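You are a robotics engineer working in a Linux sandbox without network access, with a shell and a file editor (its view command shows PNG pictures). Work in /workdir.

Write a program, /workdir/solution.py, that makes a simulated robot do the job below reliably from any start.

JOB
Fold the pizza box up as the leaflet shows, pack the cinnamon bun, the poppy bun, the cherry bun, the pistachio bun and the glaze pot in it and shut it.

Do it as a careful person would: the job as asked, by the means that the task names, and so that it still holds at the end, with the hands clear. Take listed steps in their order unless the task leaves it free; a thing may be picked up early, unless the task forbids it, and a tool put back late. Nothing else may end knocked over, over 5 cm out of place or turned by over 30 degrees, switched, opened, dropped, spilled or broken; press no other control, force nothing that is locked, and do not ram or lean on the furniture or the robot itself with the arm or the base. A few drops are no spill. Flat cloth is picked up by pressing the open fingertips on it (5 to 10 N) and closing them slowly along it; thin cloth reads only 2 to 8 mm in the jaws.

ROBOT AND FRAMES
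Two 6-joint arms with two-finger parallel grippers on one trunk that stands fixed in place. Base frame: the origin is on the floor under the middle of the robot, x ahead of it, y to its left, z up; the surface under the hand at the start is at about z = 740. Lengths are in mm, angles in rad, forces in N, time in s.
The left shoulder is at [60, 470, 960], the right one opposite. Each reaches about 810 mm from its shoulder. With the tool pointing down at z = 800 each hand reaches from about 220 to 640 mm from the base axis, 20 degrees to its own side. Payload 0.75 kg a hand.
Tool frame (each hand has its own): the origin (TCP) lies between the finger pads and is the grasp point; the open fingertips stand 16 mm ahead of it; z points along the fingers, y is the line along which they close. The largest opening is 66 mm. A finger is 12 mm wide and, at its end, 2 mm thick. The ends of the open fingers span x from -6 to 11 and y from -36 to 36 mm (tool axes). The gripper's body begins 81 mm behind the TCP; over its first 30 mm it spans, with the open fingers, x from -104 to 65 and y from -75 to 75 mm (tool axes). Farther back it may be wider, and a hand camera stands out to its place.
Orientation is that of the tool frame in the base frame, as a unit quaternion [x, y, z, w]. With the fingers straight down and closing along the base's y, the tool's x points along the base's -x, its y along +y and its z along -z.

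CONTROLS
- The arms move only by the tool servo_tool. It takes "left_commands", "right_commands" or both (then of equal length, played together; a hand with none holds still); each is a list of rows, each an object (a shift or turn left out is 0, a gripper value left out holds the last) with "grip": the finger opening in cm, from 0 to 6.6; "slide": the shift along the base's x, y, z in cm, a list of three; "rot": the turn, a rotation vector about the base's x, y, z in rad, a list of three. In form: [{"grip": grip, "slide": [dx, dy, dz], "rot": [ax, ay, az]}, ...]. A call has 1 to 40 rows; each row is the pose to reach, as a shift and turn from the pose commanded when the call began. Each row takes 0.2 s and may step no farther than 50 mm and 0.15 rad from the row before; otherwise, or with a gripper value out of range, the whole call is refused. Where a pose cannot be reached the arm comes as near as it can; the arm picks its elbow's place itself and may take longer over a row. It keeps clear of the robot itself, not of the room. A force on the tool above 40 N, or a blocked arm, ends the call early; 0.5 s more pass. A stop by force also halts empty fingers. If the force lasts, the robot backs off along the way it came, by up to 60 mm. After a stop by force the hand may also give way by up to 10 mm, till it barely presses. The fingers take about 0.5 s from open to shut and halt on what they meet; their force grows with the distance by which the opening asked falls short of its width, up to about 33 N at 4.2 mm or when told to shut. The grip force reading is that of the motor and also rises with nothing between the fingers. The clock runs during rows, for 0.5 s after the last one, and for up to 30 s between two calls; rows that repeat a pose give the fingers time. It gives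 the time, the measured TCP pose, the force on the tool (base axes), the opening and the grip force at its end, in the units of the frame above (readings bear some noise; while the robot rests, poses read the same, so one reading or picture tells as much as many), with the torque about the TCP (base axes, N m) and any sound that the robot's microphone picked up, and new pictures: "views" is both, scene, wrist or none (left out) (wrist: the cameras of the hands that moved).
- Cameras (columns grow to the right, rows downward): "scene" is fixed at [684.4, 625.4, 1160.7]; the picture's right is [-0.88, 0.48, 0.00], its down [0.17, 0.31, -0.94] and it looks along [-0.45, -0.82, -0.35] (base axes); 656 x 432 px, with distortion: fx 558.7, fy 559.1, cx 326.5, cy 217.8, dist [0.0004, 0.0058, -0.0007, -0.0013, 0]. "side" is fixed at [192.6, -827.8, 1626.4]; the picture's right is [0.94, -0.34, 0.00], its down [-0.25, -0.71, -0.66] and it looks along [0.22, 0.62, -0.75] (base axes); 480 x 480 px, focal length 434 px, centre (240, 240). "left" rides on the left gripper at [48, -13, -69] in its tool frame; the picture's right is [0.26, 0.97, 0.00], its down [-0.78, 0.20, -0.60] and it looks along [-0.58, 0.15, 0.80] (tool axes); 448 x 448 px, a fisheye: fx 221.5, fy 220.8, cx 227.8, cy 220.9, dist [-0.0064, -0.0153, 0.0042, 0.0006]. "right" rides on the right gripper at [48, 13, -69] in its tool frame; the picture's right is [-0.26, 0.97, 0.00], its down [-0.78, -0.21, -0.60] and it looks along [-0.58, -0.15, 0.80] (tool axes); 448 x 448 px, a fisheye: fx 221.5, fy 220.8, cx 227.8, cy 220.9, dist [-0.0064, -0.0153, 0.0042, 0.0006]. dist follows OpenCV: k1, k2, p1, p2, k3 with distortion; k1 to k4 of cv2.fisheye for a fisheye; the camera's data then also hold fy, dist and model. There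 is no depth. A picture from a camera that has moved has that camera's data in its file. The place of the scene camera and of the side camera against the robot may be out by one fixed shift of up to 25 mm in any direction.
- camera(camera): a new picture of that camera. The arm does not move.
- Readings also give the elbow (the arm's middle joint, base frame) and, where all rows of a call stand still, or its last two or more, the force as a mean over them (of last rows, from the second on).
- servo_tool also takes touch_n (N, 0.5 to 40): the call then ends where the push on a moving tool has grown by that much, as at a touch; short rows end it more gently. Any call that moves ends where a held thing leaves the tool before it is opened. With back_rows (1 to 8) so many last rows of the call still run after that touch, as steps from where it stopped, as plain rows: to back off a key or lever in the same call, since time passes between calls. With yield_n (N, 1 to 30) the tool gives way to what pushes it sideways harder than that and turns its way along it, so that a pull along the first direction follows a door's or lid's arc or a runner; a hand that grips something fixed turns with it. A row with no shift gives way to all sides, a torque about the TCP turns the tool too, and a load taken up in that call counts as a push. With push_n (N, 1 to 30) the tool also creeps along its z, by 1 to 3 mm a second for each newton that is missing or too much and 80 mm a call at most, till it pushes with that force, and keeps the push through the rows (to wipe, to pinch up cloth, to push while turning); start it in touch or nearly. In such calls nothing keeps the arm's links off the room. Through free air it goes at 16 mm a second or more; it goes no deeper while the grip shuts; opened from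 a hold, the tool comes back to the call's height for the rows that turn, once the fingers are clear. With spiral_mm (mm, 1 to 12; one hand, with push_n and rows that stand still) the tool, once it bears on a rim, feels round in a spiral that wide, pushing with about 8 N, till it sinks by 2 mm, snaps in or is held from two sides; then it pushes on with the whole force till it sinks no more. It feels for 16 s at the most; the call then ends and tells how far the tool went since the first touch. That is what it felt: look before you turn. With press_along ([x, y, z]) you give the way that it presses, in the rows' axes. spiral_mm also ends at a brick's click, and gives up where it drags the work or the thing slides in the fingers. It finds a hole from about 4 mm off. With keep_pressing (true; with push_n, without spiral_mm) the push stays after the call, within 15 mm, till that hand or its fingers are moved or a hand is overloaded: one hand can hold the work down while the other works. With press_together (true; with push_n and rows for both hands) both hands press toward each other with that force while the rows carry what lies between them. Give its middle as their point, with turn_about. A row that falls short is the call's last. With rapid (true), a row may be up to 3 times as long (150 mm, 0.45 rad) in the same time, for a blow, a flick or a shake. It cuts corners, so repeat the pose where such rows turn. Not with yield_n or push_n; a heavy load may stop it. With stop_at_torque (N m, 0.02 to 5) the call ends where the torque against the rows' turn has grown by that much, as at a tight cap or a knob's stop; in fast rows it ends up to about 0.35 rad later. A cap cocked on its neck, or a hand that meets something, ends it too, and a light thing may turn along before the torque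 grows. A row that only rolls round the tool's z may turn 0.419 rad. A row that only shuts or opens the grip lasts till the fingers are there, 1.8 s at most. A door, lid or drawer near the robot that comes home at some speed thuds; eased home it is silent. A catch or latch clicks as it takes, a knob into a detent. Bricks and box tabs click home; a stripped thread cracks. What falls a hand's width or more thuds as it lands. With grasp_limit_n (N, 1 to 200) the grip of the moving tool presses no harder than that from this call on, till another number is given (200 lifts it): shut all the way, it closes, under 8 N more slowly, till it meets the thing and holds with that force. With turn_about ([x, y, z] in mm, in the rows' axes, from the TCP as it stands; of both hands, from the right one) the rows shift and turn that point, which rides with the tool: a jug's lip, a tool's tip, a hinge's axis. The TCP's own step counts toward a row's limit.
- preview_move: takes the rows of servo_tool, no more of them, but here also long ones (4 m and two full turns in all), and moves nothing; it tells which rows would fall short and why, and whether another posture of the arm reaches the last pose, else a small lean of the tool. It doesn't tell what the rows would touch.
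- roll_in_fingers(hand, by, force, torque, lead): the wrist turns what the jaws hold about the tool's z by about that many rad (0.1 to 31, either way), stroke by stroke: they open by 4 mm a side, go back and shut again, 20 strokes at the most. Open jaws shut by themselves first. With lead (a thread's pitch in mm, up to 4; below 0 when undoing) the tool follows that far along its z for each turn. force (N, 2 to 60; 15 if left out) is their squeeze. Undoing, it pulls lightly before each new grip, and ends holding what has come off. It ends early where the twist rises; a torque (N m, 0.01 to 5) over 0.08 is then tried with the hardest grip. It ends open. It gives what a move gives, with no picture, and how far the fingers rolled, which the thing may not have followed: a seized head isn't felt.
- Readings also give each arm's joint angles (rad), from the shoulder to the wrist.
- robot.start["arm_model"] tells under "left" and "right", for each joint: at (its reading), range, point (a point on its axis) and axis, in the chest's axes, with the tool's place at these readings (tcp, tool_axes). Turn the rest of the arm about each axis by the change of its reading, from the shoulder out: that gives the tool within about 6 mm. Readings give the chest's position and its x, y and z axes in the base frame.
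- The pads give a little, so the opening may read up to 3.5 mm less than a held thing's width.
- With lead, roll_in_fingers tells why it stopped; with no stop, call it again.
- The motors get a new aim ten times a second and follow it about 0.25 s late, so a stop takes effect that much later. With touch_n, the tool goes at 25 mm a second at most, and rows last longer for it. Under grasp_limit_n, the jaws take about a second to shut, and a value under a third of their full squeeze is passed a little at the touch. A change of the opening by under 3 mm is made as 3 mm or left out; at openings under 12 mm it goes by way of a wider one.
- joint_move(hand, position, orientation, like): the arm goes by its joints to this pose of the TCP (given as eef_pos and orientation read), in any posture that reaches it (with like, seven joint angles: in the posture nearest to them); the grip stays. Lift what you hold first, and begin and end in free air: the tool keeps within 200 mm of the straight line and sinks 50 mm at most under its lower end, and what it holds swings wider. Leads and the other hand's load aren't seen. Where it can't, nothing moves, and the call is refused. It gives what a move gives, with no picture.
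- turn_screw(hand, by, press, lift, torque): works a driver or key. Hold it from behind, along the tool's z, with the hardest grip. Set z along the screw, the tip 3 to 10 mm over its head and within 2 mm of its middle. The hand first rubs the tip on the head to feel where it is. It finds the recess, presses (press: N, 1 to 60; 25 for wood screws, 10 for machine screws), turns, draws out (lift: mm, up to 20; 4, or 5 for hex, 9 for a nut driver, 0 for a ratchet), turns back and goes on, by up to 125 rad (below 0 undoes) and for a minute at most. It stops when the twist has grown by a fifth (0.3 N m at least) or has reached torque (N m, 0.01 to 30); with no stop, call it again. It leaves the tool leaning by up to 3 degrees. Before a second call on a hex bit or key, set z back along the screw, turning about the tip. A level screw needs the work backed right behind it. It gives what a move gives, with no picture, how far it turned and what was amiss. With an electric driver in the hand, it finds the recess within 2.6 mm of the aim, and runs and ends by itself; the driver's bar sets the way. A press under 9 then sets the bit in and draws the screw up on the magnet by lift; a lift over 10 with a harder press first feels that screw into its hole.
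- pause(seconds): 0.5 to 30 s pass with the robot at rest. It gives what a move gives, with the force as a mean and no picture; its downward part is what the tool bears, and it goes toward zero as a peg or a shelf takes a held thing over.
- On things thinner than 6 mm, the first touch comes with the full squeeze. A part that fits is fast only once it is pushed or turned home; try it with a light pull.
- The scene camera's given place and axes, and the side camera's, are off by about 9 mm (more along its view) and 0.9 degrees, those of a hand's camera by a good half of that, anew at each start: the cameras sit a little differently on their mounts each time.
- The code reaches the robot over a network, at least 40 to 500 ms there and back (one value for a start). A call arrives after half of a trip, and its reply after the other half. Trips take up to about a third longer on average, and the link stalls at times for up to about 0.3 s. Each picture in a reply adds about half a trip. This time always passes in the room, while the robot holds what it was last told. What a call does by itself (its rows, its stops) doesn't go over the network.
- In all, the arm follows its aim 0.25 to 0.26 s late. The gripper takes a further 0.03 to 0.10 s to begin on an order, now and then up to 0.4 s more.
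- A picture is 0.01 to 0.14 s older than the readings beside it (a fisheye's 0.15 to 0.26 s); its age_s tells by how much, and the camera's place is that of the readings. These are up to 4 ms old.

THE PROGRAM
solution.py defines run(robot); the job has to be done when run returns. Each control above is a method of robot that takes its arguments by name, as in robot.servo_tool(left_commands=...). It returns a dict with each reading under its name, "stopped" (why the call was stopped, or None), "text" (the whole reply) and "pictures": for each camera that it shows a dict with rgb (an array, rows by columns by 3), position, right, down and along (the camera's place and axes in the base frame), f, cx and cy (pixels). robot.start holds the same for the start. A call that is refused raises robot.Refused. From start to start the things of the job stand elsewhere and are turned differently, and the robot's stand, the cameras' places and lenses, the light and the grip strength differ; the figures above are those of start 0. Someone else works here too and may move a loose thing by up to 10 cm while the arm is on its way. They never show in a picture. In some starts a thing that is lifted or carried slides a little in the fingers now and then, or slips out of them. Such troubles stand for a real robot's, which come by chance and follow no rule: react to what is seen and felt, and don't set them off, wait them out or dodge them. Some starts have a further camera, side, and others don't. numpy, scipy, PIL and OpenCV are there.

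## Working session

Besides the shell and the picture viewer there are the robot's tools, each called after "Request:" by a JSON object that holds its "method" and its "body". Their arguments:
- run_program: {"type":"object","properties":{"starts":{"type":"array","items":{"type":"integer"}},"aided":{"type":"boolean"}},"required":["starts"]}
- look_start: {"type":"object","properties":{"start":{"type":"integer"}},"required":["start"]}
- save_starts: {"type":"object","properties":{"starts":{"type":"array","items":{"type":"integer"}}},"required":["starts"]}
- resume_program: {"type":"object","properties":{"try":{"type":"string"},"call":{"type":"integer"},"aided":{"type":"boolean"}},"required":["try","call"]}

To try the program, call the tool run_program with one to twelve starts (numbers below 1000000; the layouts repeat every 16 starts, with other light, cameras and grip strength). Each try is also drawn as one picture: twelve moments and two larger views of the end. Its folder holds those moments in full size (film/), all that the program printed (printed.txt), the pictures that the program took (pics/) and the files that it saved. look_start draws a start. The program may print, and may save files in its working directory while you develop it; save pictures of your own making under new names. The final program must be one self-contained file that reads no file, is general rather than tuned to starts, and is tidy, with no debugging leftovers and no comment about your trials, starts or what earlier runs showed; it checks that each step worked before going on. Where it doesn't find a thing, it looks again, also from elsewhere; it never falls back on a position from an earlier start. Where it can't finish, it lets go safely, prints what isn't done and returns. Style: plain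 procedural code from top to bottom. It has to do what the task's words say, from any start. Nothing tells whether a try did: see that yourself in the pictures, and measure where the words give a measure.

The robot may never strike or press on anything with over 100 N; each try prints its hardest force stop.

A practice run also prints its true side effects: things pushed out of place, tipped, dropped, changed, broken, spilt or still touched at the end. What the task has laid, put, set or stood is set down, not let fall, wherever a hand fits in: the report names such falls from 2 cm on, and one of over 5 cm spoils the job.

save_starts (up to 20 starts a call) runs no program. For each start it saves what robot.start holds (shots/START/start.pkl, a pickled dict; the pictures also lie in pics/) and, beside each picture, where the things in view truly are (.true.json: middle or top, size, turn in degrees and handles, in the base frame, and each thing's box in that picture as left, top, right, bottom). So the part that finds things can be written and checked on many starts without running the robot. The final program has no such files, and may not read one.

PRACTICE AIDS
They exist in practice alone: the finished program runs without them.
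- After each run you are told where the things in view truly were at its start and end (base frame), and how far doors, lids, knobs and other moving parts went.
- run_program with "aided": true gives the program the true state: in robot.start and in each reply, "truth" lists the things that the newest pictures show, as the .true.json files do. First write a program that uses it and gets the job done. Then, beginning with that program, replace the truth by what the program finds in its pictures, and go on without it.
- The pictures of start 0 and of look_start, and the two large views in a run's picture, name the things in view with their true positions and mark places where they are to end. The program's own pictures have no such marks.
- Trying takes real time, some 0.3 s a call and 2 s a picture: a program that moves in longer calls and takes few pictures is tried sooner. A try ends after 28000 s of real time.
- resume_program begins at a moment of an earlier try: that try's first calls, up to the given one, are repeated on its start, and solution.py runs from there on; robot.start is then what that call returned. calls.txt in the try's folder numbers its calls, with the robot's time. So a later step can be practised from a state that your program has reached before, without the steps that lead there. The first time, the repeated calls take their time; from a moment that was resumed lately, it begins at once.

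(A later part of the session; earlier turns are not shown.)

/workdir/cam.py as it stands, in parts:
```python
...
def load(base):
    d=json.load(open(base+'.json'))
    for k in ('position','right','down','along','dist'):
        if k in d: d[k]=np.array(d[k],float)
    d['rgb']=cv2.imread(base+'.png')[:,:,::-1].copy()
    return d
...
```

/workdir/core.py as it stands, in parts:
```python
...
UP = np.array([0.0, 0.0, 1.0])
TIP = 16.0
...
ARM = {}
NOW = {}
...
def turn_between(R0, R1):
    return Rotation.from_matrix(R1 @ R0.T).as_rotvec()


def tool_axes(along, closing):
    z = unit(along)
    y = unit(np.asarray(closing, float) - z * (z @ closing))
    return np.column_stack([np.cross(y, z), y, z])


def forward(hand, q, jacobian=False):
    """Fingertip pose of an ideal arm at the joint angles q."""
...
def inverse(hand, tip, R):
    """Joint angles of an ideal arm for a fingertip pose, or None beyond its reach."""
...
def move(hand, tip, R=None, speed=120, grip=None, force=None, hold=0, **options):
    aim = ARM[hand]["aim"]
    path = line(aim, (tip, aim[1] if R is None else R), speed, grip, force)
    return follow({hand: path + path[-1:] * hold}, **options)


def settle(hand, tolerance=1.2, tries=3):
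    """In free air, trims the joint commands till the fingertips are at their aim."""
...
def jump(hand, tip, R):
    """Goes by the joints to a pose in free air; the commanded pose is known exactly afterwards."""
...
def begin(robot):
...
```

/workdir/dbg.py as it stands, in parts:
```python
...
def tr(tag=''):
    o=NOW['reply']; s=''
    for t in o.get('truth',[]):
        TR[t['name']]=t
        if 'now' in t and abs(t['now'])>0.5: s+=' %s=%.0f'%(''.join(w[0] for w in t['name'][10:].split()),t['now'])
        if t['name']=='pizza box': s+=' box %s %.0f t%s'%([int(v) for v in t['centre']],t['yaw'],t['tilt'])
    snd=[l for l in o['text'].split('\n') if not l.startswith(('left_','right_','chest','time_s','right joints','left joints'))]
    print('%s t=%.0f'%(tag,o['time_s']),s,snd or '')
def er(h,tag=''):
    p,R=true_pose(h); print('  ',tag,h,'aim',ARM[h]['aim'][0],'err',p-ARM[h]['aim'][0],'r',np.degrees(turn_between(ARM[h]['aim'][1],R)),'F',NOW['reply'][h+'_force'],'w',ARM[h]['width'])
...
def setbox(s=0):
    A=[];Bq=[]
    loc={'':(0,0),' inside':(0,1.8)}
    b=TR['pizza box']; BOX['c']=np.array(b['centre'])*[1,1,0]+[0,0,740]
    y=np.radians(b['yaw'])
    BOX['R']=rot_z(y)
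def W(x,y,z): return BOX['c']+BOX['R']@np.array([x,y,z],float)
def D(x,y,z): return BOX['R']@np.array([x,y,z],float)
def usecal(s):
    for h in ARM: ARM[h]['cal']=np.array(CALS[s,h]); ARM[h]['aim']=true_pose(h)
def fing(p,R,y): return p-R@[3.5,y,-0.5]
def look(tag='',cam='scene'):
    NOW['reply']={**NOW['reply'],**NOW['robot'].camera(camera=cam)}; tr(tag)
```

View /workdir/start0/pics/000_scene.png

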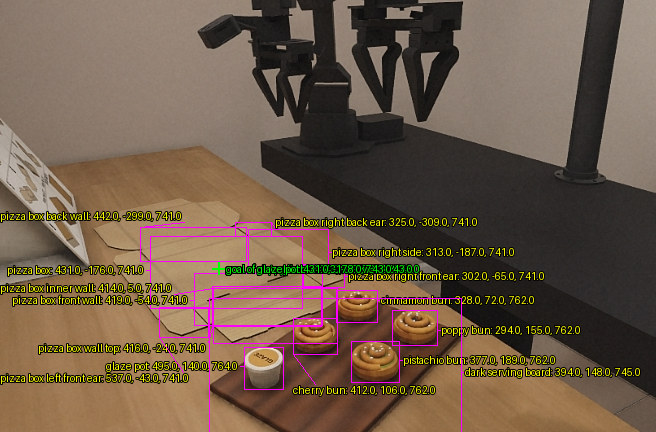

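View /workdir/start0/pics/000_side.png

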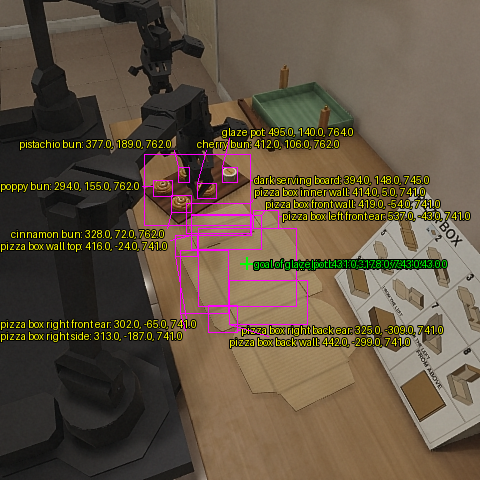

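```bash
cd /workdir && python3 -c "
import json,glob
d=json.load(open(glob.glob('shots/0/pics/*side*.true.json')[0]))
for t in (d if isinstance(d,list) else d['things']): print(t)
"; cat runs/011_start0/printed.txt | cut -c1-300; ls runs tmp
```

```text
{'name': 'pizza box', 'centre': [431.0, -176.0, 741.0], 'size': [183.0, 193.0, 3.0], 'yaw': -175.0, 'tilt': 0, 'foot_top_z': [740.0, 743.0], 'box': [198, 228, 296, 306]}
{'name': 'cinnamon bun', 'centre': [328.0, 72.0, 762.0], 'corners': [[307.0, 55.0, 761.0], [345.0, 50.0, 761.0], [350.0, 88.0, 761.0], [312.0, 93.0, 761.0]], 'top_z': 778.0, 'box': [171, 195, 191, 212]}
{'name': 'pizza box inside', 'top': [431.0, -178.0, 743.0], 'size': [156.0, 156.0], 'yaw': -175.0}
{'name': 'poppy bun', 'centre': [294.0, 155.0, 762.0], 'corners': [[271.0, 140.0, 759.0], [310.0, 134.0, 761.0], [316.0, 172.0, 761.0], [279.0, 178.0, 760.0]], 'top_z': 778.0, 'box': [153, 180, 172, 196]}
{'name': 'cherry bun', 'centre': [412.0, 106.0, 762.0], 'corners': [[390.0, 89.0, 761.0], [426.0, 83.0, 759.0], [434.0, 121.0, 759.0], [395.0, 127.0, 761.0]], 'top_z': 779.0, 'box': [197, 183, 216, 198]}
{'name': 'pistachio bun', 'centre': [377.0, 189.0, 762.0], 'corners': [[356.0, 172.0, 761.0], [394.0, 168.0, 761.0], [399.0, 206.0, 761.0], [361.0, 211.0, 761.0]], 'top_z': 778.0, 'box': [178, 167, 189, 182]}
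{'name': 'glaze pot', 'centre': [495.0, 140.0, 764.0], 'size': [43.0, 43.0, 29.0], 'yaw': -68.0, 'tilt': 0, 'foot_top_z': [750.0, 779.0], 'box': [222, 167, 237, 182]}
{'name': 'pizza box right front ear', 'centre': [302.0, -65.0, 741.0], 'handles': [[304.0, -43.0, 741.0]], 'moves': 'turns', 'axis': [1.0, 0.09, 0.0], 'pivot': [304.0, -95.0, 741.0], 'now': -0.0, 'shut_open': [90.0, 0.0], 'box': [175, 235, 197, 256]}
{'name': 'pizza box right side', 'centre': [313.0, -187.0, 741.0], 'moves': 'turns', 'axis': [-0.09, 1.0, 0.0], 'pivot': [340.0, -185.0, 741.0], 'now': 0.0, 'shut_open': [90.0, 0.0], 'box': [180, 250, 228, 313]}
{'name': 'pizza box front wall', 'centre': [419.0, -54.0, 741.0], 'moves': 'turns', 'axis': [1.0, 0.09, 0.0], 'pivot': [422.0, -80.0, 741.0], 'now': -0.0, 'shut_open': [90.0, 0.0], 'box': [191, 215, 261, 249]}
{'name': 'pizza box wall top', 'centre': [416.0, -24.0, 741.0], 'moves': 'turns', 'axis': [1.0, 0.09, 0.0], 'pivot': [417.0, -28.0, 741.0], 'now': -0.0, 'shut_open': [90.0, 0.0], 'box': [191, 214, 251, 235]}
{'name': 'pizza box inner wall', 'centre': [414.0, 5.0, 741.0], 'handles': [[412.0, 23.0, 741.0]], 'moves': 'turns', 'axis': [1.0, 0.09, 0.0], 'pivot': [416.0, -21.0, 741.0], 'now': 0.0, 'shut_open': [90.0, 0.0], 'box': [186, 203, 250, 233]}
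{'name': 'dark serving board', 'centre': [394.0, 148.0, 745.0], 'size': [180.0, 270.0, 10.0], 'yaw': -68.0, 'tilt': 0, 'foot_top_z': [740.0, 750.0], 'box': [144, 154, 250, 225]}
{'name': 'pizza box right back ear', 'centre': [325.0, -309.0, 741.0], 'handles': [[331.0, -332.0, 741.0]], 'moves': 'turns', 'axis': [-1.0, -0.09, 0.0], 'pivot': [321.0, -280.0, 741.0], 'now': 0.0, 'shut_open': [90.0, 0.0], 'box': [208, 305, 237, 332]}
{'name': 'pizza box back wall', 'centre': [442.0, -299.0, 741.0], 'moves': 'turns', 'axis': [-1.0, -0.09, 0.0], 'pivot': [440.0, -273.0, 741.0], 'now': -0.0, 'shut_open': [90.0, 0.0], 'box': [229, 280, 307, 324]}
{'name': 'pizza box left front ear', 'centre': [537.0, -43.0, 741.0], 'handles': [[524.0, -22.0, 741.0]], 'moves': 'turns', 'axis': [1.0, 0.09, 0.0], 'pivot': [540.0, -73.0, 741.0], 'now': -0.0, 'shut_open': [90.0, 0.0], 'box': [253, 210, 278, 228]}
 t=0  box [431, -176, 741] -175 t0 
SHORT None ['left hand out of reach, approached as far as the arm can: row 2 (row 2: joint 2 at its end (1 is at the shoulder); short by 20.0 mm and 0.035 rad)']
    left aim [ 461.  -108.2  748.3] err [0. 0. 0.] r [0. 0. 0.] F [20.7, -25.4, 17.8] w 0.0
 t=5  box [431, -177, 741] -175 t0 ['taken']
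    right aim [ 314.3 -123.5  743. ] err [ 0.1 -1.4  0.5] r [-0.3  0.1  0.8] F [-18.9, -11.7, 9.1] w 66.0
 t=10  box [430, -176, 741] -175 t0 
    right aim [ 315.1 -123.4  752.2] err [-0.8 -1.6 -6.2] r [-0.4  0.2  0.5] F [-9.2, 1.7, -10.1] w 66.0
10 t=12  box [431, -176, 741] -175 t0 rs=3 
    right aim [ 317.4 -123.2  761.1] err [-2.  -1.8 -7.5] r [-0.7  0.4  0.2] F [-9.6, 1.9, -10.3] w 66.0
20 t=14  box [431, -176, 741] -175 t0 rs=11 
    right aim [ 321.3 -122.9  769.5] err [ -5.   -2.3 -10. ] r [-1.   0.7  0.2] F [-11.2, 0.0, -10.7] w 66.0
30 t=16  box [431, -176, 741] -175 t0 rs=18 
    right aim [ 329.7 -122.1  780.4] err [ 7.  -4.9 -4.6] r [-0.1 -0.5 -0.3] F [-0.4, 0.1, -6.1] w 66.0
45 t=18  box [431, -176, 741] -175 t0 rs=4 
    right aim [ 345.1 -120.8  781.1] err [0.2 0.5 0.3] r [0.  0.2 0.1] F [-5.4, -7.8, 2.8] w 66.0
60 t=20  box [431, -176, 741] -175 t0 rs=4 
released t=21  box [431, -176, 741] -175 t0 rs=4 
    right aim [ 367.1 -118.9  787. ] err [-0.2 -0.2 -0.1] r [ 0.1  0.2 -0.1] F [-6.9, -8.9, 2.2] w 66.0
90 t=24  box [431, -176, 741] -175 t0 rs=4 
released t=27  box [431, -176, 741] -175 t0 rs=4 
    right aim [ 389.  -116.9  781.1] err [-11.7   5.5   3. ] r [-0.1  0.6  0.8] F [-25.3, -16.3, 11.4] w 65.8
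120 t=31  box [434, -173, 741] -174 t0 rs=4 
released t=34  box [434, -173, 741] -174 t0 rs=4 
SHORT None ['right hand out of reach, approached as far as the arm can: row 20 (row 20: the arm would meet the other arm; short by 6.0 mm and 0.0 rad)']
    right aim [ 386.  -107.7  781.3] err [0. 0. 0.] r [0. 0. 0.] F [-26.6, -16.5, 12.1] w 66.0
150 t=39  box [440, -170, 741] -173 t0 rs=4 ['right hand out of reach, approached as far as the arm can: row 20 (row 20: the arm would meet the other arm; short by 6.0 mm and 0.0 rad)']
SHORT None ['right hand out of reach, approached as far as the arm can: row 1 (row 1: the arm would meet the other arm; short by 27.0 mm and 0.017 rad)']
released t=40  box [440, -170, 741] -173 t0 rs=4 ['right hand out of reach, approached as far as the arm can: row 1 (row 1: the arm would meet the other arm; short by 27.0 mm and 0.017 rad)']
later t=40  box [441, -169, 741] -173 t0 rs=4 ['taken']
runs:
002_start0
003_start0
004_start0
005_start0
006_start0
007_start0
007_start15
007_start3
008_start0
009_start0
010_start0
011_start0

tmp:
CAL.pkl
a.png
b.png
calib.pkl
k.py
```

```bash
cd /workdir && python3 -c "
import json,glob
for s in range(16):
    T={}
    for f in glob.glob(f'shots/{s}/pics/*.true.json'):
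        d=json.load(open(f))
        for t in (d if isinstance(d,list) else d['things']): T[t['name']]=t
    g=lambda n:([int(v) for v in T[n].get('centre',T[n].get('top'))[:2]],int(T[n].get('yaw',0))) if n in T else None
    print(s,'box',g('pizza box'),'board',g('dark serving board'),[g(n)[0] for n in ('cinnamon bun','poppy bun','cherry bun','pistachio bun','glaze pot') if n in T],[ (n,g(n)) for n in T if 'leaf' in n or 'card' in n])
"; cat pm.py mont.py
```

```text
0 box ([431, -176], -175) board ([394, 148], -68) [[328, 72], [294, 155], [412, 106], [377, 189], [495, 140]] []
1 box ([346, -193], 179) board ([430, 149], -92) [[338, 108], [342, 198], [428, 104], [432, 194], [518, 101]] []
2 box ([433, -201], 170) board ([486, 205], -93) [[394, 164], [398, 254], [484, 160], [488, 249], [573, 156]] []
3 box ([392, -210], -167) board ([418, 150], -90) [[327, 106], [328, 196], [418, 105], [418, 195], [507, 105]] []
4 box ([489, -118], -175) board ([474, 202], -87) [[387, 153], [383, 243], [477, 157], [472, 247], [567, 161]] []
5 box ([448, -108], -166) board ([508, 238], -78) [[429, 176], [411, 264], [517, 193], [499, 281], [605, 212]] []
6 box ([490, -259], 156) board ([498, 106], -71) [[427, 35], [398, 120], [512, 63], [483, 148], [597, 92]] []
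7 box ([422, -260], -177) board ([467, 126], -87) [[379, 77], [376, 167], [470, 81], [465, 170], [559, 85]] []
8 box ([349, -216], 149) board None [[318, 96], [318, 186], [408, 97], [407, 186], [498, 97]] []
9 box ([433, -163], 167) board ([498, 159], -98) [[403, 127], [416, 216], [492, 115], [504, 203], [581, 102]] []
10 box ([478, -324], 144) board ([448, 73], -94) [[355, 35], [362, 125], [445, 28], [451, 118], [535, 22]] []
11 box ([360, -155], -167) board ([407, 181], -82) [[324, 124], [312, 213], [414, 137], [400, 225], [502, 150]] []
12 box ([432, -182], -178) board ([491, 182], -71) [[420, 111], [392, 196], [506, 139], [477, 224], [591, 168]] []
13 box ([379, -114], 146) board ([420, 242], -86) [[333, 192], [327, 281], [423, 197], [416, 287], [512, 203]] []
14 box ([329, -258], -177) board None [[327, 14], [319, 103], [417, 21], [409, 110], [506, 28]] []
15 box ([439, -218], 167) board ([436, 147], -88) [[348, 98], [345, 188], [439, 102], [435, 191], [528, 106]] []
import sys,glob
from mont import *
run=sorted(glob.glob('runs/%s_*'%sys.argv[1]))[0] if sys.argv[1]!='l' else sorted(glob.glob('runs/*'))[-1]
pat=sys.argv[2].split(','); a,b=int(sys.argv[3]),int(sys.argv[4]); cols=int(sys.argv[5]); sc=float(sys.argv[6])
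f=[x for x in sorted(glob.glob(run+'/pics/*.png')) if any(p in x.split('/')[-1] for p in pat) and a<=int(x.split('/')[-1].split('_')[0])<=b]
mont(f,'tmp/a.png',cols,sc,[x.split('/')[-1][:-4] for x in f])
import sys,cv2,numpy as np
def mont(files,out,cols,scale=1.0,labels=None):
    ims=[cv2.imread(f) if isinstance(f,str) else f for f in files]
    h=max(i.shape[0] for i in ims); w=max(i.shape[1] for i in ims)
    rows=(len(ims)+cols-1)//cols
    M=np.zeros((rows*h,cols*w,3),np.uint8)
    for k,i in enumerate(ims):
        M[k//cols*h:k//cols*h+i.shape[0],k%cols*w:k%cols*w+i.shape[1]]=i
        if labels: cv2.putText(M,str(labels[k]),(k%cols*w+4,k//cols*h+18),0,0.6,(0,255,255),2)
    if scale!=1: M=cv2.resize(M,None,fx=scale,fy=scale,interpolation=cv2.INTER_AREA if scale<1 else cv2.INTER_CUBIC)
    cv2.imwrite(out,M)
```

```bash
cd /workdir && cat core.py dbg.py > solution.py && cat >> solution.py <<'E'
def run(robot):
    begin(robot); tr(); usecal(0); setbox()
    def RT(t): 
        t=np.radians(t); return tool_axes(D(np.sin(t),0,-np.cos(t)),D(1,0,0))
    def P(t,w,x=82,z=3): return fing(W(x,0,z),RT(t),-w/2)
    jump('right',P(-2,66,z=30),RT(-2)); settle('right')
    move('right',P(-2,66),speed=30); er('right')
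    move('right',P(-2,66),force=-10*UP,hold=1,views='wrist'); er('right'); tr()
    move('right',P(-2,62),force=-10*UP,grip=0,hold=5,grasp_limit_n=6); er('right'); tr()
    for a in (5,10,20,30,40,50):
        move('right',P(a,ARM['right']['width']),RT(a),speed=30,force=-10*UP,views='wrist' if a in (20,50) else 'none'); er('right'); tr(a)
    look('','scene')
    for a in (40,30,20,10,0):
        move('right',P(a,ARM['right']['width']),RT(a),speed=30,force=-10*UP,views='wrist' if a in (20,0) else 'none'); er('right'); tr(a)
    move('right',P(0,66),force=-10*UP,grip=66,hold=3,views='wrist'); er('right'); tr('open')
    move('right',P(0,66,z=80),views='wrist'); er('right'); tr('up')
E
```

```text
(no output)
```

Request:
{"method": "run_program", "body": {"starts": [0], "aided": true}}

```text
start 0: the program ran to its end; ended at 30 s after 18 calls; force stops 1, the hardest at 40 N; side effects: none; picture: runs/012_start0/film.png
truly, at the start (base frame, mm): pizza box middle [431.0, -176.0, 741.0], turned -175.0 degrees; cinnamon bun middle [328.0, 72.0, 762.0]; pizza box inside top [431.0, -178.0, 743.0], turned -175.0 degrees; poppy bun middle [294.0, 155.0, 762.0]; cherry bun middle [412.0, 106.0, 762.0]; pistachio bun middle [377.0, 189.0, 762.0]; glaze pot middle [495.0, 140.0, 764.0], turned -68.0 degrees; pizza box right front ear middle [302.0, -65.0, 741.0], turned to -0.0 degrees (shut 90.0, open 0.0); pizza box right side middle [313.0, -187.0, 741.0], turned to 0.0 degrees (shut 90.0, open 0.0); pizza box front wall middle [419.0, -54.0, 741.0], turned to -0.0 degrees (shut 90.0, open 0.0); pizza box wall top middle [416.0, -24.0, 741.0], turned to -0.0 degrees (shut 90.0, open 0.0); pizza box inner wall middle [414.0, 5.0, 741.0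], turned to 0.0 degrees (shut 90.0, open 0.0); dark serving board middle [394.0, 148.0, 745.0], turned -68.0 degrees; pizza box right back ear middle [325.0, -309.0, 741.0], turned to 0.0 degrees (shut 90.0, open 0.0); pizza box back wall middle [442.0, -299.0, 741.0], turned to -0.0 degrees (shut 90.0, open 0.0); pizza box left front ear middle [537.0, -43.0, 741.0], turned to -0.0 degrees (shut 90.0, open 0.0)
truly, at the end (base frame, mm): pizza box middle [377.0, -190.0, 741.0], turned -179.0 degrees; cinnamon bun middle [326.0, 75.0, 762.0]; pizza box inside top [377.0, -192.0, 743.0], turned -179.0 degrees; poppy bun middle [293.0, 158.0, 762.0]; cherry bun middle [411.0, 107.0, 762.0]; pistachio bun middle [377.0, 191.0, 762.0]; glaze pot middle [494.0, 141.0, 764.0], turned -69.0 degrees; pizza box right side middle [259.0, -193.0, 742.0], turned to 2.1 degrees (shut 90.0, open 0.0); pizza box right front ear middle [256.0, -70.0, 742.0], turned to 0.0 degrees (shut 90.0, open 0.0); pizza box front wall middle [374.0, -67.0, 742.0], turned to 0.2 degrees (shut 90.0, open 0.0); pizza box right back ear middle [262.0, -315.0, 743.0], turned to 0.1 degrees (shut 90.0, open 0.0); pizza box back wall middle [380.0, -313.0, 742.0], turned to 0.0 degrees (shut 90.0, open 0.0); pizza box wall top middle [373.0, -37.0, 742.0], turned to 0.2 degrees (shut 90.0, open 0.0); pizza box left side middle [495.0, -187.0, 742.0], turned to 0.2 degrees (shut 90.0, open 0.0); pizza box inner wall middle [372.0, -8.0, 742.0], turned to 0.2 degrees (shut 90.0, open 0.0); pizza box left front ear middle [492.0, -65.0, 742.0], turned to -0.0 degrees (shut 90.0, open 0.0)
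truly, parts that move: pizza box right front ear turns from 90 (shut) to 0 (open) degrees: -0 at the start, -0 to -0 on the way, 0 at the end; pizza box right side turns from 90 (shut) to 0 (open) degrees: 0 at the start, 0 to 14.5 on the way, 2.1 at the end; pizza box front wall turns from 90 (shut) to 0 (open) degrees: -0 at the start, -0 to 1 on the way, 0.2 at the end; pizza box wall top turns from 90 (shut) to 0 (open) degrees: -0 at the start, -0 to 0.3 on the way, 0.2 at the end; pizza box inner wall turns from 90 (shut) to 0 (open) degrees: 0 at the start, 0 to 0.2 on the way, 0.2 at the end; pizza box right back ear turns from 90 (shut) to 0 (open) degrees: 0 at the start, 0 to 0.1 on the way, 0.1 at the end; pizza box back wall turns from 90 (shut) to 0 (open) degrees: -0 at the start, -0 to 0.1 on the way, 0 at the end; pizza box left front ear turns from 90 (shut) to 0 (open) degrees: -0 at the start, -0 to -0 on the way, -0 at the end
1.2 -1.1 -0.2] r [-0.  -0.3  0. ] F [-9.1, -10.4, 24.4] w 62.7
10 t=10  box [431, -176, 741] -175 t0 rs=14 
    right aim [ 319.5 -182.2  753.3] err [ 7.6 -2.  -6. ] r [ 0.2 -1.  -0. ] F [4.6, 0.9, 14.3] w 24.4
20 t=13  box [421, -180, 741] -175 t0 rs=2 
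    right aim [ 338.2 -180.6  748.7] err [-4.6 -3.5 -5.6] r [-0.7  0.3  0.2] F [-18.0, -13.1, 27.6] w 0.0
30 t=15  box [416, -182, 741] -176 t0 rs=2 
SHORT stopped in row 4 (right hand): the force on the tool passed its limit at 40 N (the readings are from after the stop); the commanded pose is now the measured one []
    right aim [ 343.4 -178.5  743.9] err [0. 0. 0.] r [0. 0. 0.] F [11.5, 7.2, 2.0] w 0.3
40 t=16  box [427, -177, 741] -176 t0 rs=2 fw=1 ['stops so far: 1, the hardest at 40 N', 'stopped in row 4 (right hand): the force on the tool passed its limit at 40 N (the readings are from after the stop); the commanded pose is now the measured one']
    right aim [ 348.5 -179.7  742.8] err [-4.1  1.7 -0.6] r [-0.3 -1.8  0.6] F [-18.7, -10.4, 29.3] w 0.0
50 t=18  box [427, -177, 741] -176 t0 rs=2 fw=1 ['stops so far: 1, the hardest at 40 N']
 t=18  box [427, -176, 741] -176 t0 rs=2 fw=1 ['taken']
    right aim [ 348.7 -179.7  742.6] err [-3.2  2.   0.1] r [-0.2 -1.8  0.9] F [2.7, 4.6, 16.0] w 0.0
40 t=20  box [428, -176, 741] -176 t0 rs=2 fw=1 ['stops so far: 1, the hardest at 40 N']
    right aim [ 348.8 -179.7  742.6] err [-3.4  2.   0.6] r [-0.4 -1.7  0.7] F [3.0, 5.9, 12.8] w 0.0
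30 t=22  box [428, -176, 741] -176 t0 rs=2 fw=1 ['stops so far: 1, the hardest at 40 N']
    right aim [ 348.8 -179.7  742.5] err [-4.   1.8  0.3] r [-0.5 -1.2  0.3] F [4.8, 6.0, 11.1] w 0.0
20 t=23  box [428, -176, 741] -176 t0 rs=2 fw=1 ['stops so far: 1, the hardest at 40 N']
    right aim [ 348.9 -179.7  742.5] err [-4.6  1.3  0. ] r [-0.4 -1.1  0.2] F [5.8, 10.4, 8.0] w 0.4
10 t=25  box [428, -176, 741] -176 t0 rs=2 fw=1 ['stops so far: 1, the hardest at 40 N']
    right aim [ 348.8 -179.7  742.5] err [-4.7  0.5  0.3] r [-0.3 -0.8  0.1] F [8.1, 10.3, 6.2] w 0.9
0 t=26  box [428, -177, 741] -176 t0 rs=2 fw=1 ['stops so far: 1, the hardest at 40 N']
    right aim [ 316.1 -182.5  742.5] err [ 1.8 -3.7  1.1] r [-0.6 -1.4 -0.4] F [10.2, 5.6, 8.1] w 65.1
open t=28  box [379, -189, 742] -178 t0 rs=1 ['stops so far: 1, the hardest at 40 N']
    right aim [ 316.1 -182.5  819.5] err [-1.2  0.1  2.8] r [-0.7 -1.4  0.2] F [1.0, -0.7, -7.0] w 65.8
up t=30  box [377, -190, 741] -179 t0 rs=2 ['stops so far: 1, the hardest at 40 N']
```

```bash
cd /workdir && head -14 runs/012_start0/printed.txt | cut -c1-200; python3 pm.py l right,scene 1 20 4 0.8
```

```text
 t=0  box [431, -176, 741] -175 t0 
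    right aim [ 316.2 -182.5  741.3] err [ 0.5 -0.3  0.5] r [ 0.1 -0.  -0.1] F [0.8, 1.4, 3.4] w 66.0
    right aim [ 316.2 -182.5  741.3] err [ 0.8 -0.6  0.1] r [ 0.1 -0.2 -0.1] F [-0.1, 2.3, 26.0] w 65.8
 t=5  box [431, -176, 741] -175 t0 
    right aim [ 318.2 -182.4  741.4] err [ 0.2 -0.6 -0.2] r [-0.2 -0.1  0.1] F [-7.5, -5.6, 24.7] w 63.3
 t=7  box [431, -176, 741] -175 t0 
    right aim [ 317.6 -182.4  745.3] err [ 1.1 -0.6 -0.1] r [-0.1 -0.1  0.1] F [-9.1, -9.8, 26.1] w 63.0
5 t=8  box [431, -176, 741] -175 t0 rs=9 
    right aim [ 318.  -182.4  748. ] err [ 1.2 -1.1 -0.2] r [-0.  -0.3  0. ] F [-9.1, -10.4, 24.4] w 62.7
10 t=10  box [431, -176, 741] -175 t0 rs=14 
    right aim [ 319.5 -182.2  753.3] err [ 7.6 -2.  -6. ] r [ 0.2 -1.  -0. ] F [4.6, 0.9, 14.3] w 24.4
20 t=13  box [421, -180, 741] -175 t0 rs=2 
    right aim [ 338.2 -180.6  748.7] err [-4.6 -3.5 -5.6] r [-0.7  0.3  0.2] F [-18.0, -13.1, 27.6] w 0.0
30 t=15  box [416, -182, 741] -176 t0 rs=2 
```

View /workdir/tmp/a.png

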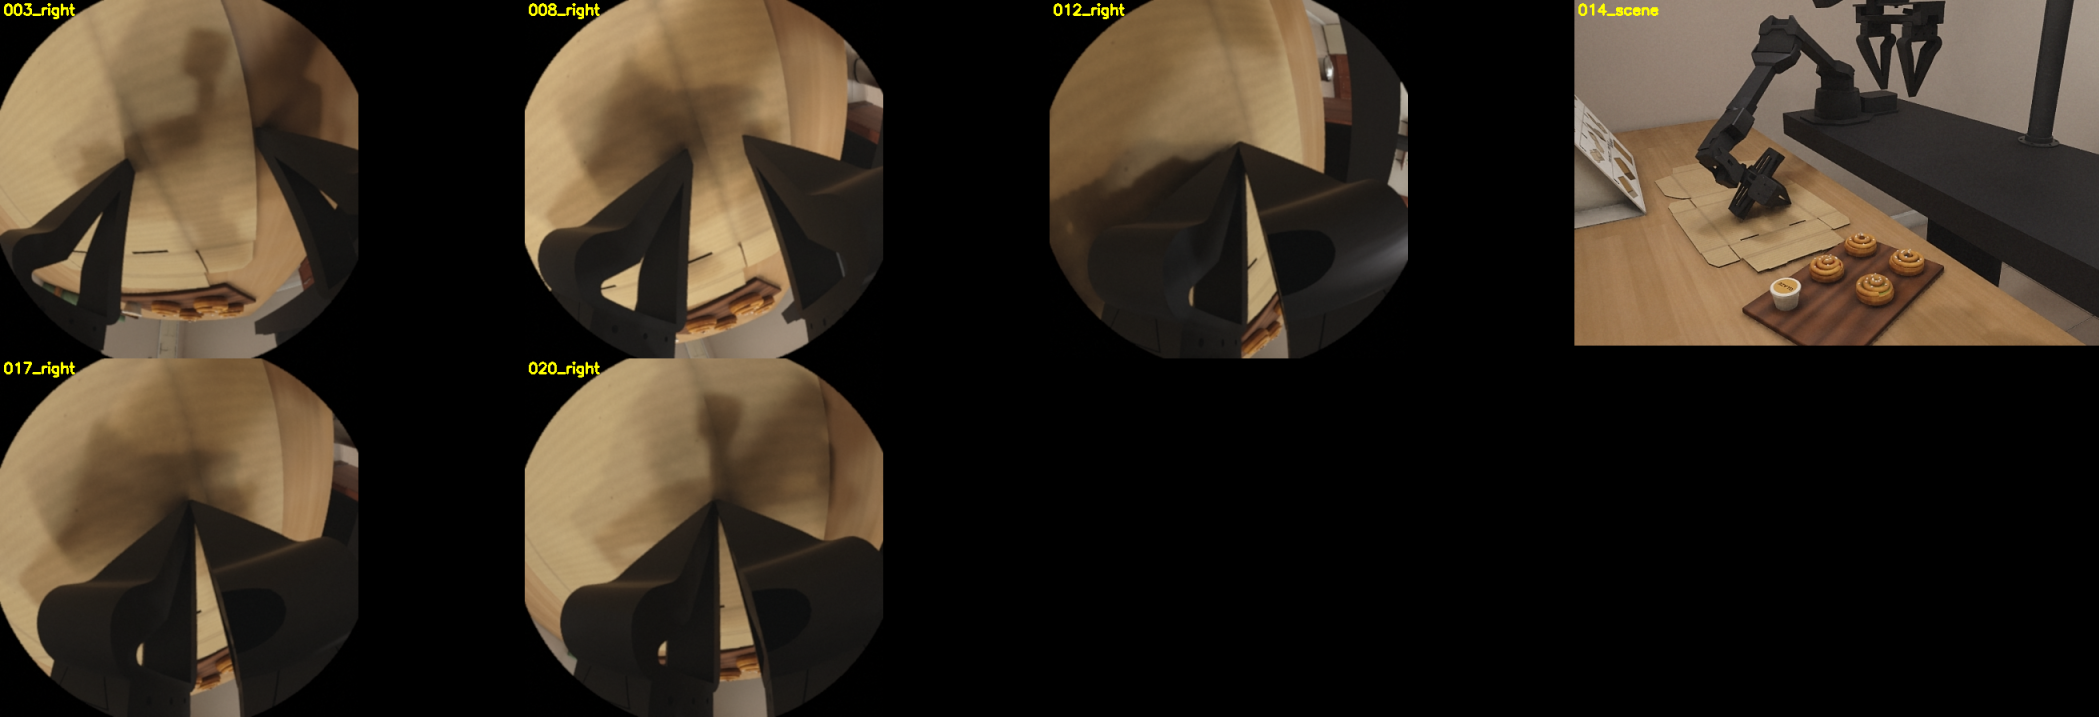

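```bash
cd /workdir && cat >> dbg.py <<'E'
def jtorque(h):
    o=NOW['reply']; q=ARM[h]['q']; s=-1 if h=='left' else 1
    tip,R=forward(h,q); J=forward(h,q,True)
    A=np.array([turn_between(R,forward(h,q+1e-5*np.eye(6)[i])[1])/1e-5 for i in range(6)]).T
    F=np.array(o[h+'_force']); T=np.array(o[h+'_ft_torque'])+np.cross(-TIP*R[:,2]/1000,F)
    cp,cR=ARM[h]['sent']; qc=inverse(h,cp+TIP*cR[:,2],cR)
    return J.T@F/1000+A.T@T, q-qc
E
cat core.py dbg.py > solution.py && cat >> solution.py <<'E'
def run(robot):
    begin(robot); tr(); usecal(0); setbox()
    def RT(t): 
        t=np.radians(t); return tool_axes(D(np.sin(t),0,-np.cos(t)),D(1,0,0))
    def P(t,w,x=82,z=3): return fing(W(x,0,z),RT(t),-w/2)
    jump('right',P(-2,66,z=30),RT(-2)); settle('right')
    move('right',P(-2,66),speed=30); L=[]
    for f in ([0,0,-4],[0,0,-8],[3,0,-8],[-3,0,-8],[0,3,-8],[0,-3,-8],[0,0,-6]):
        move('right',P(-2,66),force=np.array(f,float),hold=2); a,b=jtorque('right'); L.append((a,b)); print(f,NOW['reply']['right_force'],np.round(a,2).tolist(),b*1000)
    print('K',[round(np.polyfit([l[1][i] for l in L],[l[0][i] for l in L],1)[0],1) for i in range(6)])
    for top in (12,24,40,55):
        move('right',P(-2,62),force=-7*UP,grip=0,hold=5,grasp_limit_n=10); er('right'); tr('closed')
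        w=ARM['right']['width']
        move('right',P(top,w-top/15),RT(top),speed=70,force=-7*UP); er('right'); tr(top)
        w=ARM['right']['width']
        move('right',P(top,w,z=12),RT(top),speed=70); move('right',P(top,66,z=12),RT(top),grip=66,hold=2); tr('open')
        setbox()
        move('right',P(-2,66,z=3),RT(-2),speed=70,views='wrist'); tr('back')
E
```

```text
(no output)
```

Request:
{"method": "run_program", "body": {"starts": [0], "aided": true}}

```text
start 0: the program ran to its end; ended at 49 s after 29 calls; force stops 1, the hardest at 40 N; side effects: none; picture: runs/013_start0/film.png
truly, at the start (base frame, mm): pizza box middle [431.0, -176.0, 741.0], turned -175.0 degrees; cinnamon bun middle [328.0, 72.0, 762.0]; pizza box inside top [431.0, -178.0, 743.0], turned -175.0 degrees; poppy bun middle [294.0, 155.0, 762.0]; cherry bun middle [412.0, 106.0, 762.0]; pistachio bun middle [377.0, 189.0, 762.0]; glaze pot middle [495.0, 140.0, 764.0], turned -68.0 degrees; pizza box right front ear middle [302.0, -65.0, 741.0], turned to -0.0 degrees (shut 90.0, open 0.0); pizza box right side middle [313.0, -187.0, 741.0], turned to 0.0 degrees (shut 90.0, open 0.0); pizza box front wall middle [419.0, -54.0, 741.0], turned to -0.0 degrees (shut 90.0, open 0.0); pizza box wall top middle [416.0, -24.0, 741.0], turned to -0.0 degrees (shut 90.0, open 0.0); pizza box inner wall middle [414.0, 5.0, 741.0], turned to 0.0 degrees (shut 90.0, open 0.0); dark serving board middle [394.0, 148.0, 745.0], turned -68.0 degrees; pizza box right back ear middle [325.0, -309.0, 741.0], turned to 0.0 degrees (shut 90.0, open 0.0); pizza box back wall middle [442.0, -299.0, 741.0], turned to -0.0 degrees (shut 90.0, open 0.0); pizza box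 left front ear middle [537.0, -43.0, 741.0], turned to -0.0 degrees (shut 90.0, open 0.0)
truly, at the end (base frame, mm): pizza box middle [453.0, -173.0, 741.0], turned -175.0 degrees; cinnamon bun middle [328.0, 72.0, 762.0]; pizza box inside top [453.0, -174.0, 743.0], turned -175.0 degrees; poppy bun middle [294.0, 155.0, 762.0]; cherry bun middle [412.0, 106.0, 762.0]; pistachio bun middle [377.0, 189.0, 762.0]; glaze pot middle [495.0, 140.0, 764.0], turned -68.0 degrees; pizza box right side middle [340.0, -182.0, 758.0], turned to 37.1 degrees (shut 90.0, open 0.0); pizza box right front ear middle [330.0, -60.0, 757.0], turned to -0.0 degrees (shut 90.0, open 0.0); pizza box right back ear middle [350.0, -304.0, 758.0], turned to 0.1 degrees (shut 90.0, open 0.0); pizza box front wall middle [442.0, -50.0, 742.0], turned to 0.0 degrees (shut 90.0, open 0.0); pizza box back wall middle [463.0, -296.0, 742.0], turned to 0.0 degrees (shut 90.0, open 0.0); pizza box wall top middle [440.0, -20.0, 742.0], turned to -0.0 degrees (shut 90.0, open 0.0); pizza box inner wall middle [438.0, 9.0, 742.0], turned to -0.0 degrees (shut 90.0, open 0.0); pizza box left side middle [570.0, -163.0, 742.0], turned to 1.1 degrees (shut 90.0, open 0.0); pizza box right lid wing middle [365.0, -426.0, 742.0], turned to 0.0 degrees (shut 90.0, open 0.0)
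truly, parts that move: pizza box right front ear turns from 90 (shut) to 0 (open) degrees: -0 at the start, -0 to -0 on the way, -0 at the end; pizza box right side turns from 90 (shut) to 0 (open) degrees: 0 at the start, 0 to 78.5 on the way, 37.1 at the end; pizza box front wall turns from 90 (shut) to 0 (open) degrees: -0 at the start, -0 to 0.2 on the way, 0 at the end; pizza box wall top turns from 90 (shut) to 0 (open) degrees: -0 at the start, -0 to -0 on the way, -0 at the end; pizza box inner wall turns from 90 (shut) to 0 (open) degrees: 0 at the start, 0 to 0 on the way, -0 at the end; pizza box right back ear turns from 90 (shut) to 0 (open) degrees: 0 at the start, 0 to 0.1 on the way, 0.1 at the end; pizza box back wall turns from 90 (shut) to 0 (open) degrees: -0 at the start, -0 to 0.1 on the way, 0 at the end; pizza box left front ear turns from 90 (shut) to 0 (open) degrees: -0 at the start, -0 to 0.2 on the way, 0.2 at the end
4 -13.9  13.5   7.3]
[0, -3, -8] [-2.4, 5.8, 21.4] [2.24, -9.76, -6.18, 0.14, -1.59, -0.02] [ 14.1 -31.5 -13.6   2.8 -15.9  -3.7]
[0, 0, -6] [-3.1, -2.4, 20.5] [0.32, -7.78, -2.82, -0.44, 0.08, -0.03] [  0.6 -19.4  -5.3  -6.    0.5  -5.7]
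K [np.float64(149.1), np.float64(226.1), np.float64(461.3), np.float64(61.2), np.float64(109.0), np.float64(12.4)]
    right aim [ 318.2 -182.4  741.4] err [ 0.  -1.3 -0. ] r [-0.4 -0.   0.3] F [-9.0, -7.4, 19.5] w 63.1
closed t=15  box [431, -176, 741] -175 t0 
    right aim [ 318.6 -182.3  749. ] err [ 0.9 -0.7  0. ] r [-0.2 -0.3  0.4] F [-9.8, -10.0, 21.5] w 62.2
12 t=17  box [431, -176, 741] -175 t0 rs=17 
open t=20  box [432, -176, 741] -175 t0 rs=2 
back t=21  box [432, -176, 741] -175 t0 rs=2 
    right aim [ 319.2 -182.4  741.4] err [-0.6 -0.6  0.6] r [-0.1 -0.   0.3] F [-7.2, -6.6, 16.9] w 59.8
closed t=23  box [432, -176, 741] -175 t0 rs=2 
    right aim [ 323.3 -182.   754.4] err [-1.2  0.   0.4] r [-0.1 -0.2  0.2] F [-14.6, -10.0, 23.6] w 58.0
24 t=25  box [433, -176, 741] -175 t0 rs=31 
open t=28  box [435, -176, 741] -175 t0 rs=10 
back t=29  box [435, -176, 741] -175 t0 rs=10 
    right aim [ 322.2 -182.4  741.4] err [-0.3  0.1  0.2] r [-0.3  0.2  0.3] F [-6.5, -7.3, 17.6] w 60.4
closed t=31  box [434, -176, 741] -175 t0 rs=10 
    right aim [ 330.7 -181.6  761.2] err [1.4 0.7 0.2] r [ 0.  -0.6  0.2] F [-12.3, -7.5, 24.2] w 54.8
40 t=34  box [435, -175, 741] -175 t0 rs=58 
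SHORT stopped in row 1 (right hand): the held thing left the tool; the commanded pose is now the measured one []
open t=37  box [439, -175, 741] -175 t0 rs=26 
back t=39  box [444, -173, 741] -176 t0 rs=26 
    right aim [ 326.2 -181.4  741.4] err [ 3.8  0.3 -0. ] r [ 0.1 -0.3 -0.3] F [-1.2, -5.9, 29.4] w 45.1
closed t=41  box [444, -173, 741] -176 t0 rs=26 
SHORT stopped in row 4 (right hand): the force on the tool passed its limit at 40 N (the readings are from after the stop); the commanded pose is now the measured one []
    right aim [ 330.3 -179.9  747. ] err [0. 0. 0.] r [0. 0. 0.] F [4.5, 4.8, 5.2] w 43.4
55 t=42  box [444, -173, 741] -176 t0 rs=42 ['stops so far: 1, the hardest at 40 N', 'stopped in row 4 (right hand): the force on the tool passed its limit at 40 N (the readings are from after the stop); the commanded pose is now the measured one']
open t=46  box [453, -173, 741] -175 t0 rs=37 ls=1 ['stops so far: 1, the hardest at 40 N']
back t=49  box [453, -173, 741] -175 t0 rs=37 ls=1 ['stops so far: 1, the hardest at 40 N']
```

```bash
cd /workdir && head -24 runs/013_start0/printed.txt | cut -c1-200
```

```text
 t=0  box [431, -176, 741] -175 t0 
[0, 0, -4] [-1.0, 1.3, 15.1] [0.53, -6.11, -3.19, -0.03, -0.31, 0.09] [  0.6 -12.   -5.1  -1.5   0.6  -3.7]
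[0, 0, -8] [-0.7, -0.2, 23.8] [0.12, -9.53, -4.66, -0.46, -0.37, 0.04] [  0.6 -26.7  -7.5  -4.5   0.3  -1.7]
[3, 0, -8] [-8.3, 0.5, 22.5] [2.5, -7.76, -2.13, 0.4, 0.78, 0.01] [ 15.8 -22.7  -2.4   6.   10.4  -1.7]
[-3, 0, -8] [6.7, -0.5, 24.3] [-2.2, -10.98, -7.07, -1.21, -1.51, 0.17] [-14.6 -30.8 -12.7 -19.1 -11.8   0.3]
[0, 3, -8] [-3.4, -9.5, 25.3] [-1.61, -7.98, -0.76, -0.75, 1.76, 0.13] [-13.  -22.   -1.4 -13.9  13.5   7.3]
[0, -3, -8] [-2.4, 5.8, 21.4] [2.24, -9.76, -6.18, 0.14, -1.59, -0.02] [ 14.1 -31.5 -13.6   2.8 -15.9  -3.7]
[0, 0, -6] [-3.1, -2.4, 20.5] [0.32, -7.78, -2.82, -0.44, 0.08, -0.03] [  0.6 -19.4  -5.3  -6.    0.5  -5.7]
K [np.float64(149.1), np.float64(226.1), np.float64(461.3), np.float64(61.2), np.float64(109.0), np.float64(12.4)]
    right aim [ 318.2 -182.4  741.4] err [ 0.  -1.3 -0. ] r [-0.4 -0.   0.3] F [-9.0, -7.4, 19.5] w 63.1
closed t=15  box [431, -176, 741] -175 t0 
    right aim [ 318.6 -182.3  749. ] err [ 0.9 -0.7  0. ] r [-0.2 -0.3  0.4] F [-9.8, -10.0, 21.5] w 62.2
12 t=17  box [431, -176, 741] -175 t0 rs=17 
open t=20  box [432, -176, 741] -175 t0 rs=2 
back t=21  box [432, -176, 741] -175 t0 rs=2 
    right aim [ 319.2 -182.4  741.4] err [-0.6 -0.6  0.6] r [-0.1 -0.   0.3] F [-7.2, -6.6, 16.9] w 59.8
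closed t=23  box [432, -176, 741] -175 t0 rs=2 
    right aim [ 323.3 -182.   754.4] err [-1.2  0.   0.4] r [-0.1 -0.2  0.2] F [-14.6, -10.0, 23.6] w 58.0
24 t=25  box [433, -176, 741] -175 t0 rs=31 
open t=28  box [435, -176, 741] -175 t0 rs=10 
back t=29  box [435, -176, 741] -175 t0 rs=10 
    right aim [ 322.2 -182.4  741.4] err [-0.3  0.1  0.2] r [-0.3  0.2  0.3] F [-6.5, -7.3, 17.6] w 60.4
closed t=31  box [434, -176, 741] -175 t0 rs=10 
    right aim [ 330.7 -181.6  761.2] err [1.4 0.7 0.2] r [ 0.  -0.6  0.2] F [-12.3, -7.5, 24.2] w 54.8
```

```bash
cd /workdir && sed -i 's/^JOINT_STIFFNESS = .*/JOINT_STIFFNESS = np.array([150.0, 260.0, 430.0, 62.0, 100.0, 14.0])/' core.py
cat core.py dbg.py > solution.py && cat >> solution.py <<'E'
def run(robot):
    begin(robot); tr(); usecal(0); setbox()
    def RT(t): 
        t=np.radians(t); return tool_axes(D(np.sin(t),0,-np.cos(t)),D(1,0,0))
    def P(t,w,x=82,z=3): return fing(W(x,0,z),RT(t),-w/2)
    jump('right',P(-2,66,z=30),RT(-2)); settle('right')
    move('right',P(-2,66),speed=30); L=[]
    for t0,top,w0 in ((-2,16,62),(-2,36,61),(5,50,52)):
        move('right',P(t0,66,z=3),RT(t0),speed=70); tr('back')
        move('right',P(t0,w0),force=-14*UP,grip=0,hold=5,grasp_limit_n=10); er('right'); tr('closed')
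        w=ARM['right']['width']
        move('right',P(top,w-top/10),RT(top),speed=70,force=-14*UP); er('right'); tr(top)
        w=ARM['right']['width']
        move('right',P(top,w,z=8),RT(top),speed=70); move('right',P(top,66,z=8),RT(top),grip=66,hold=2); tr('open')
        setbox()
    move('right',P(-15,66,x=86,z=3),RT(-15),speed=70,views='wrist'); tr('back')
    for w in (50,40,30,20,10,3):
        move('right',P(-15,w,x=86,z=3),force=-10*UP,grip=w,hold=1,grasp_limit_n=25); er('right'); tr(w)
    move('right',P(-15,3,x=90,z=3),force=-10*UP,grip=0,hold=1)
    def Q(t,r): return fing(W(91.5-r*np.sin(np.radians(t)),0,1.5+r*np.cos(np.radians(t))),RT(t),0)
    for t in (0,10,20,30,40,50):
        move('right',Q(t,4),RT(t),force=-5*UP,hold=1); er('right'); tr(t); print(NOW['reply']['right_ft_torque'])
    look()
    move('right',Q(50,4),grip=66,hold=3);tr('open')
    move('right',Q(50,4)+[0,0,60],views='both');tr('up')
E
```

```text
(no output)
```

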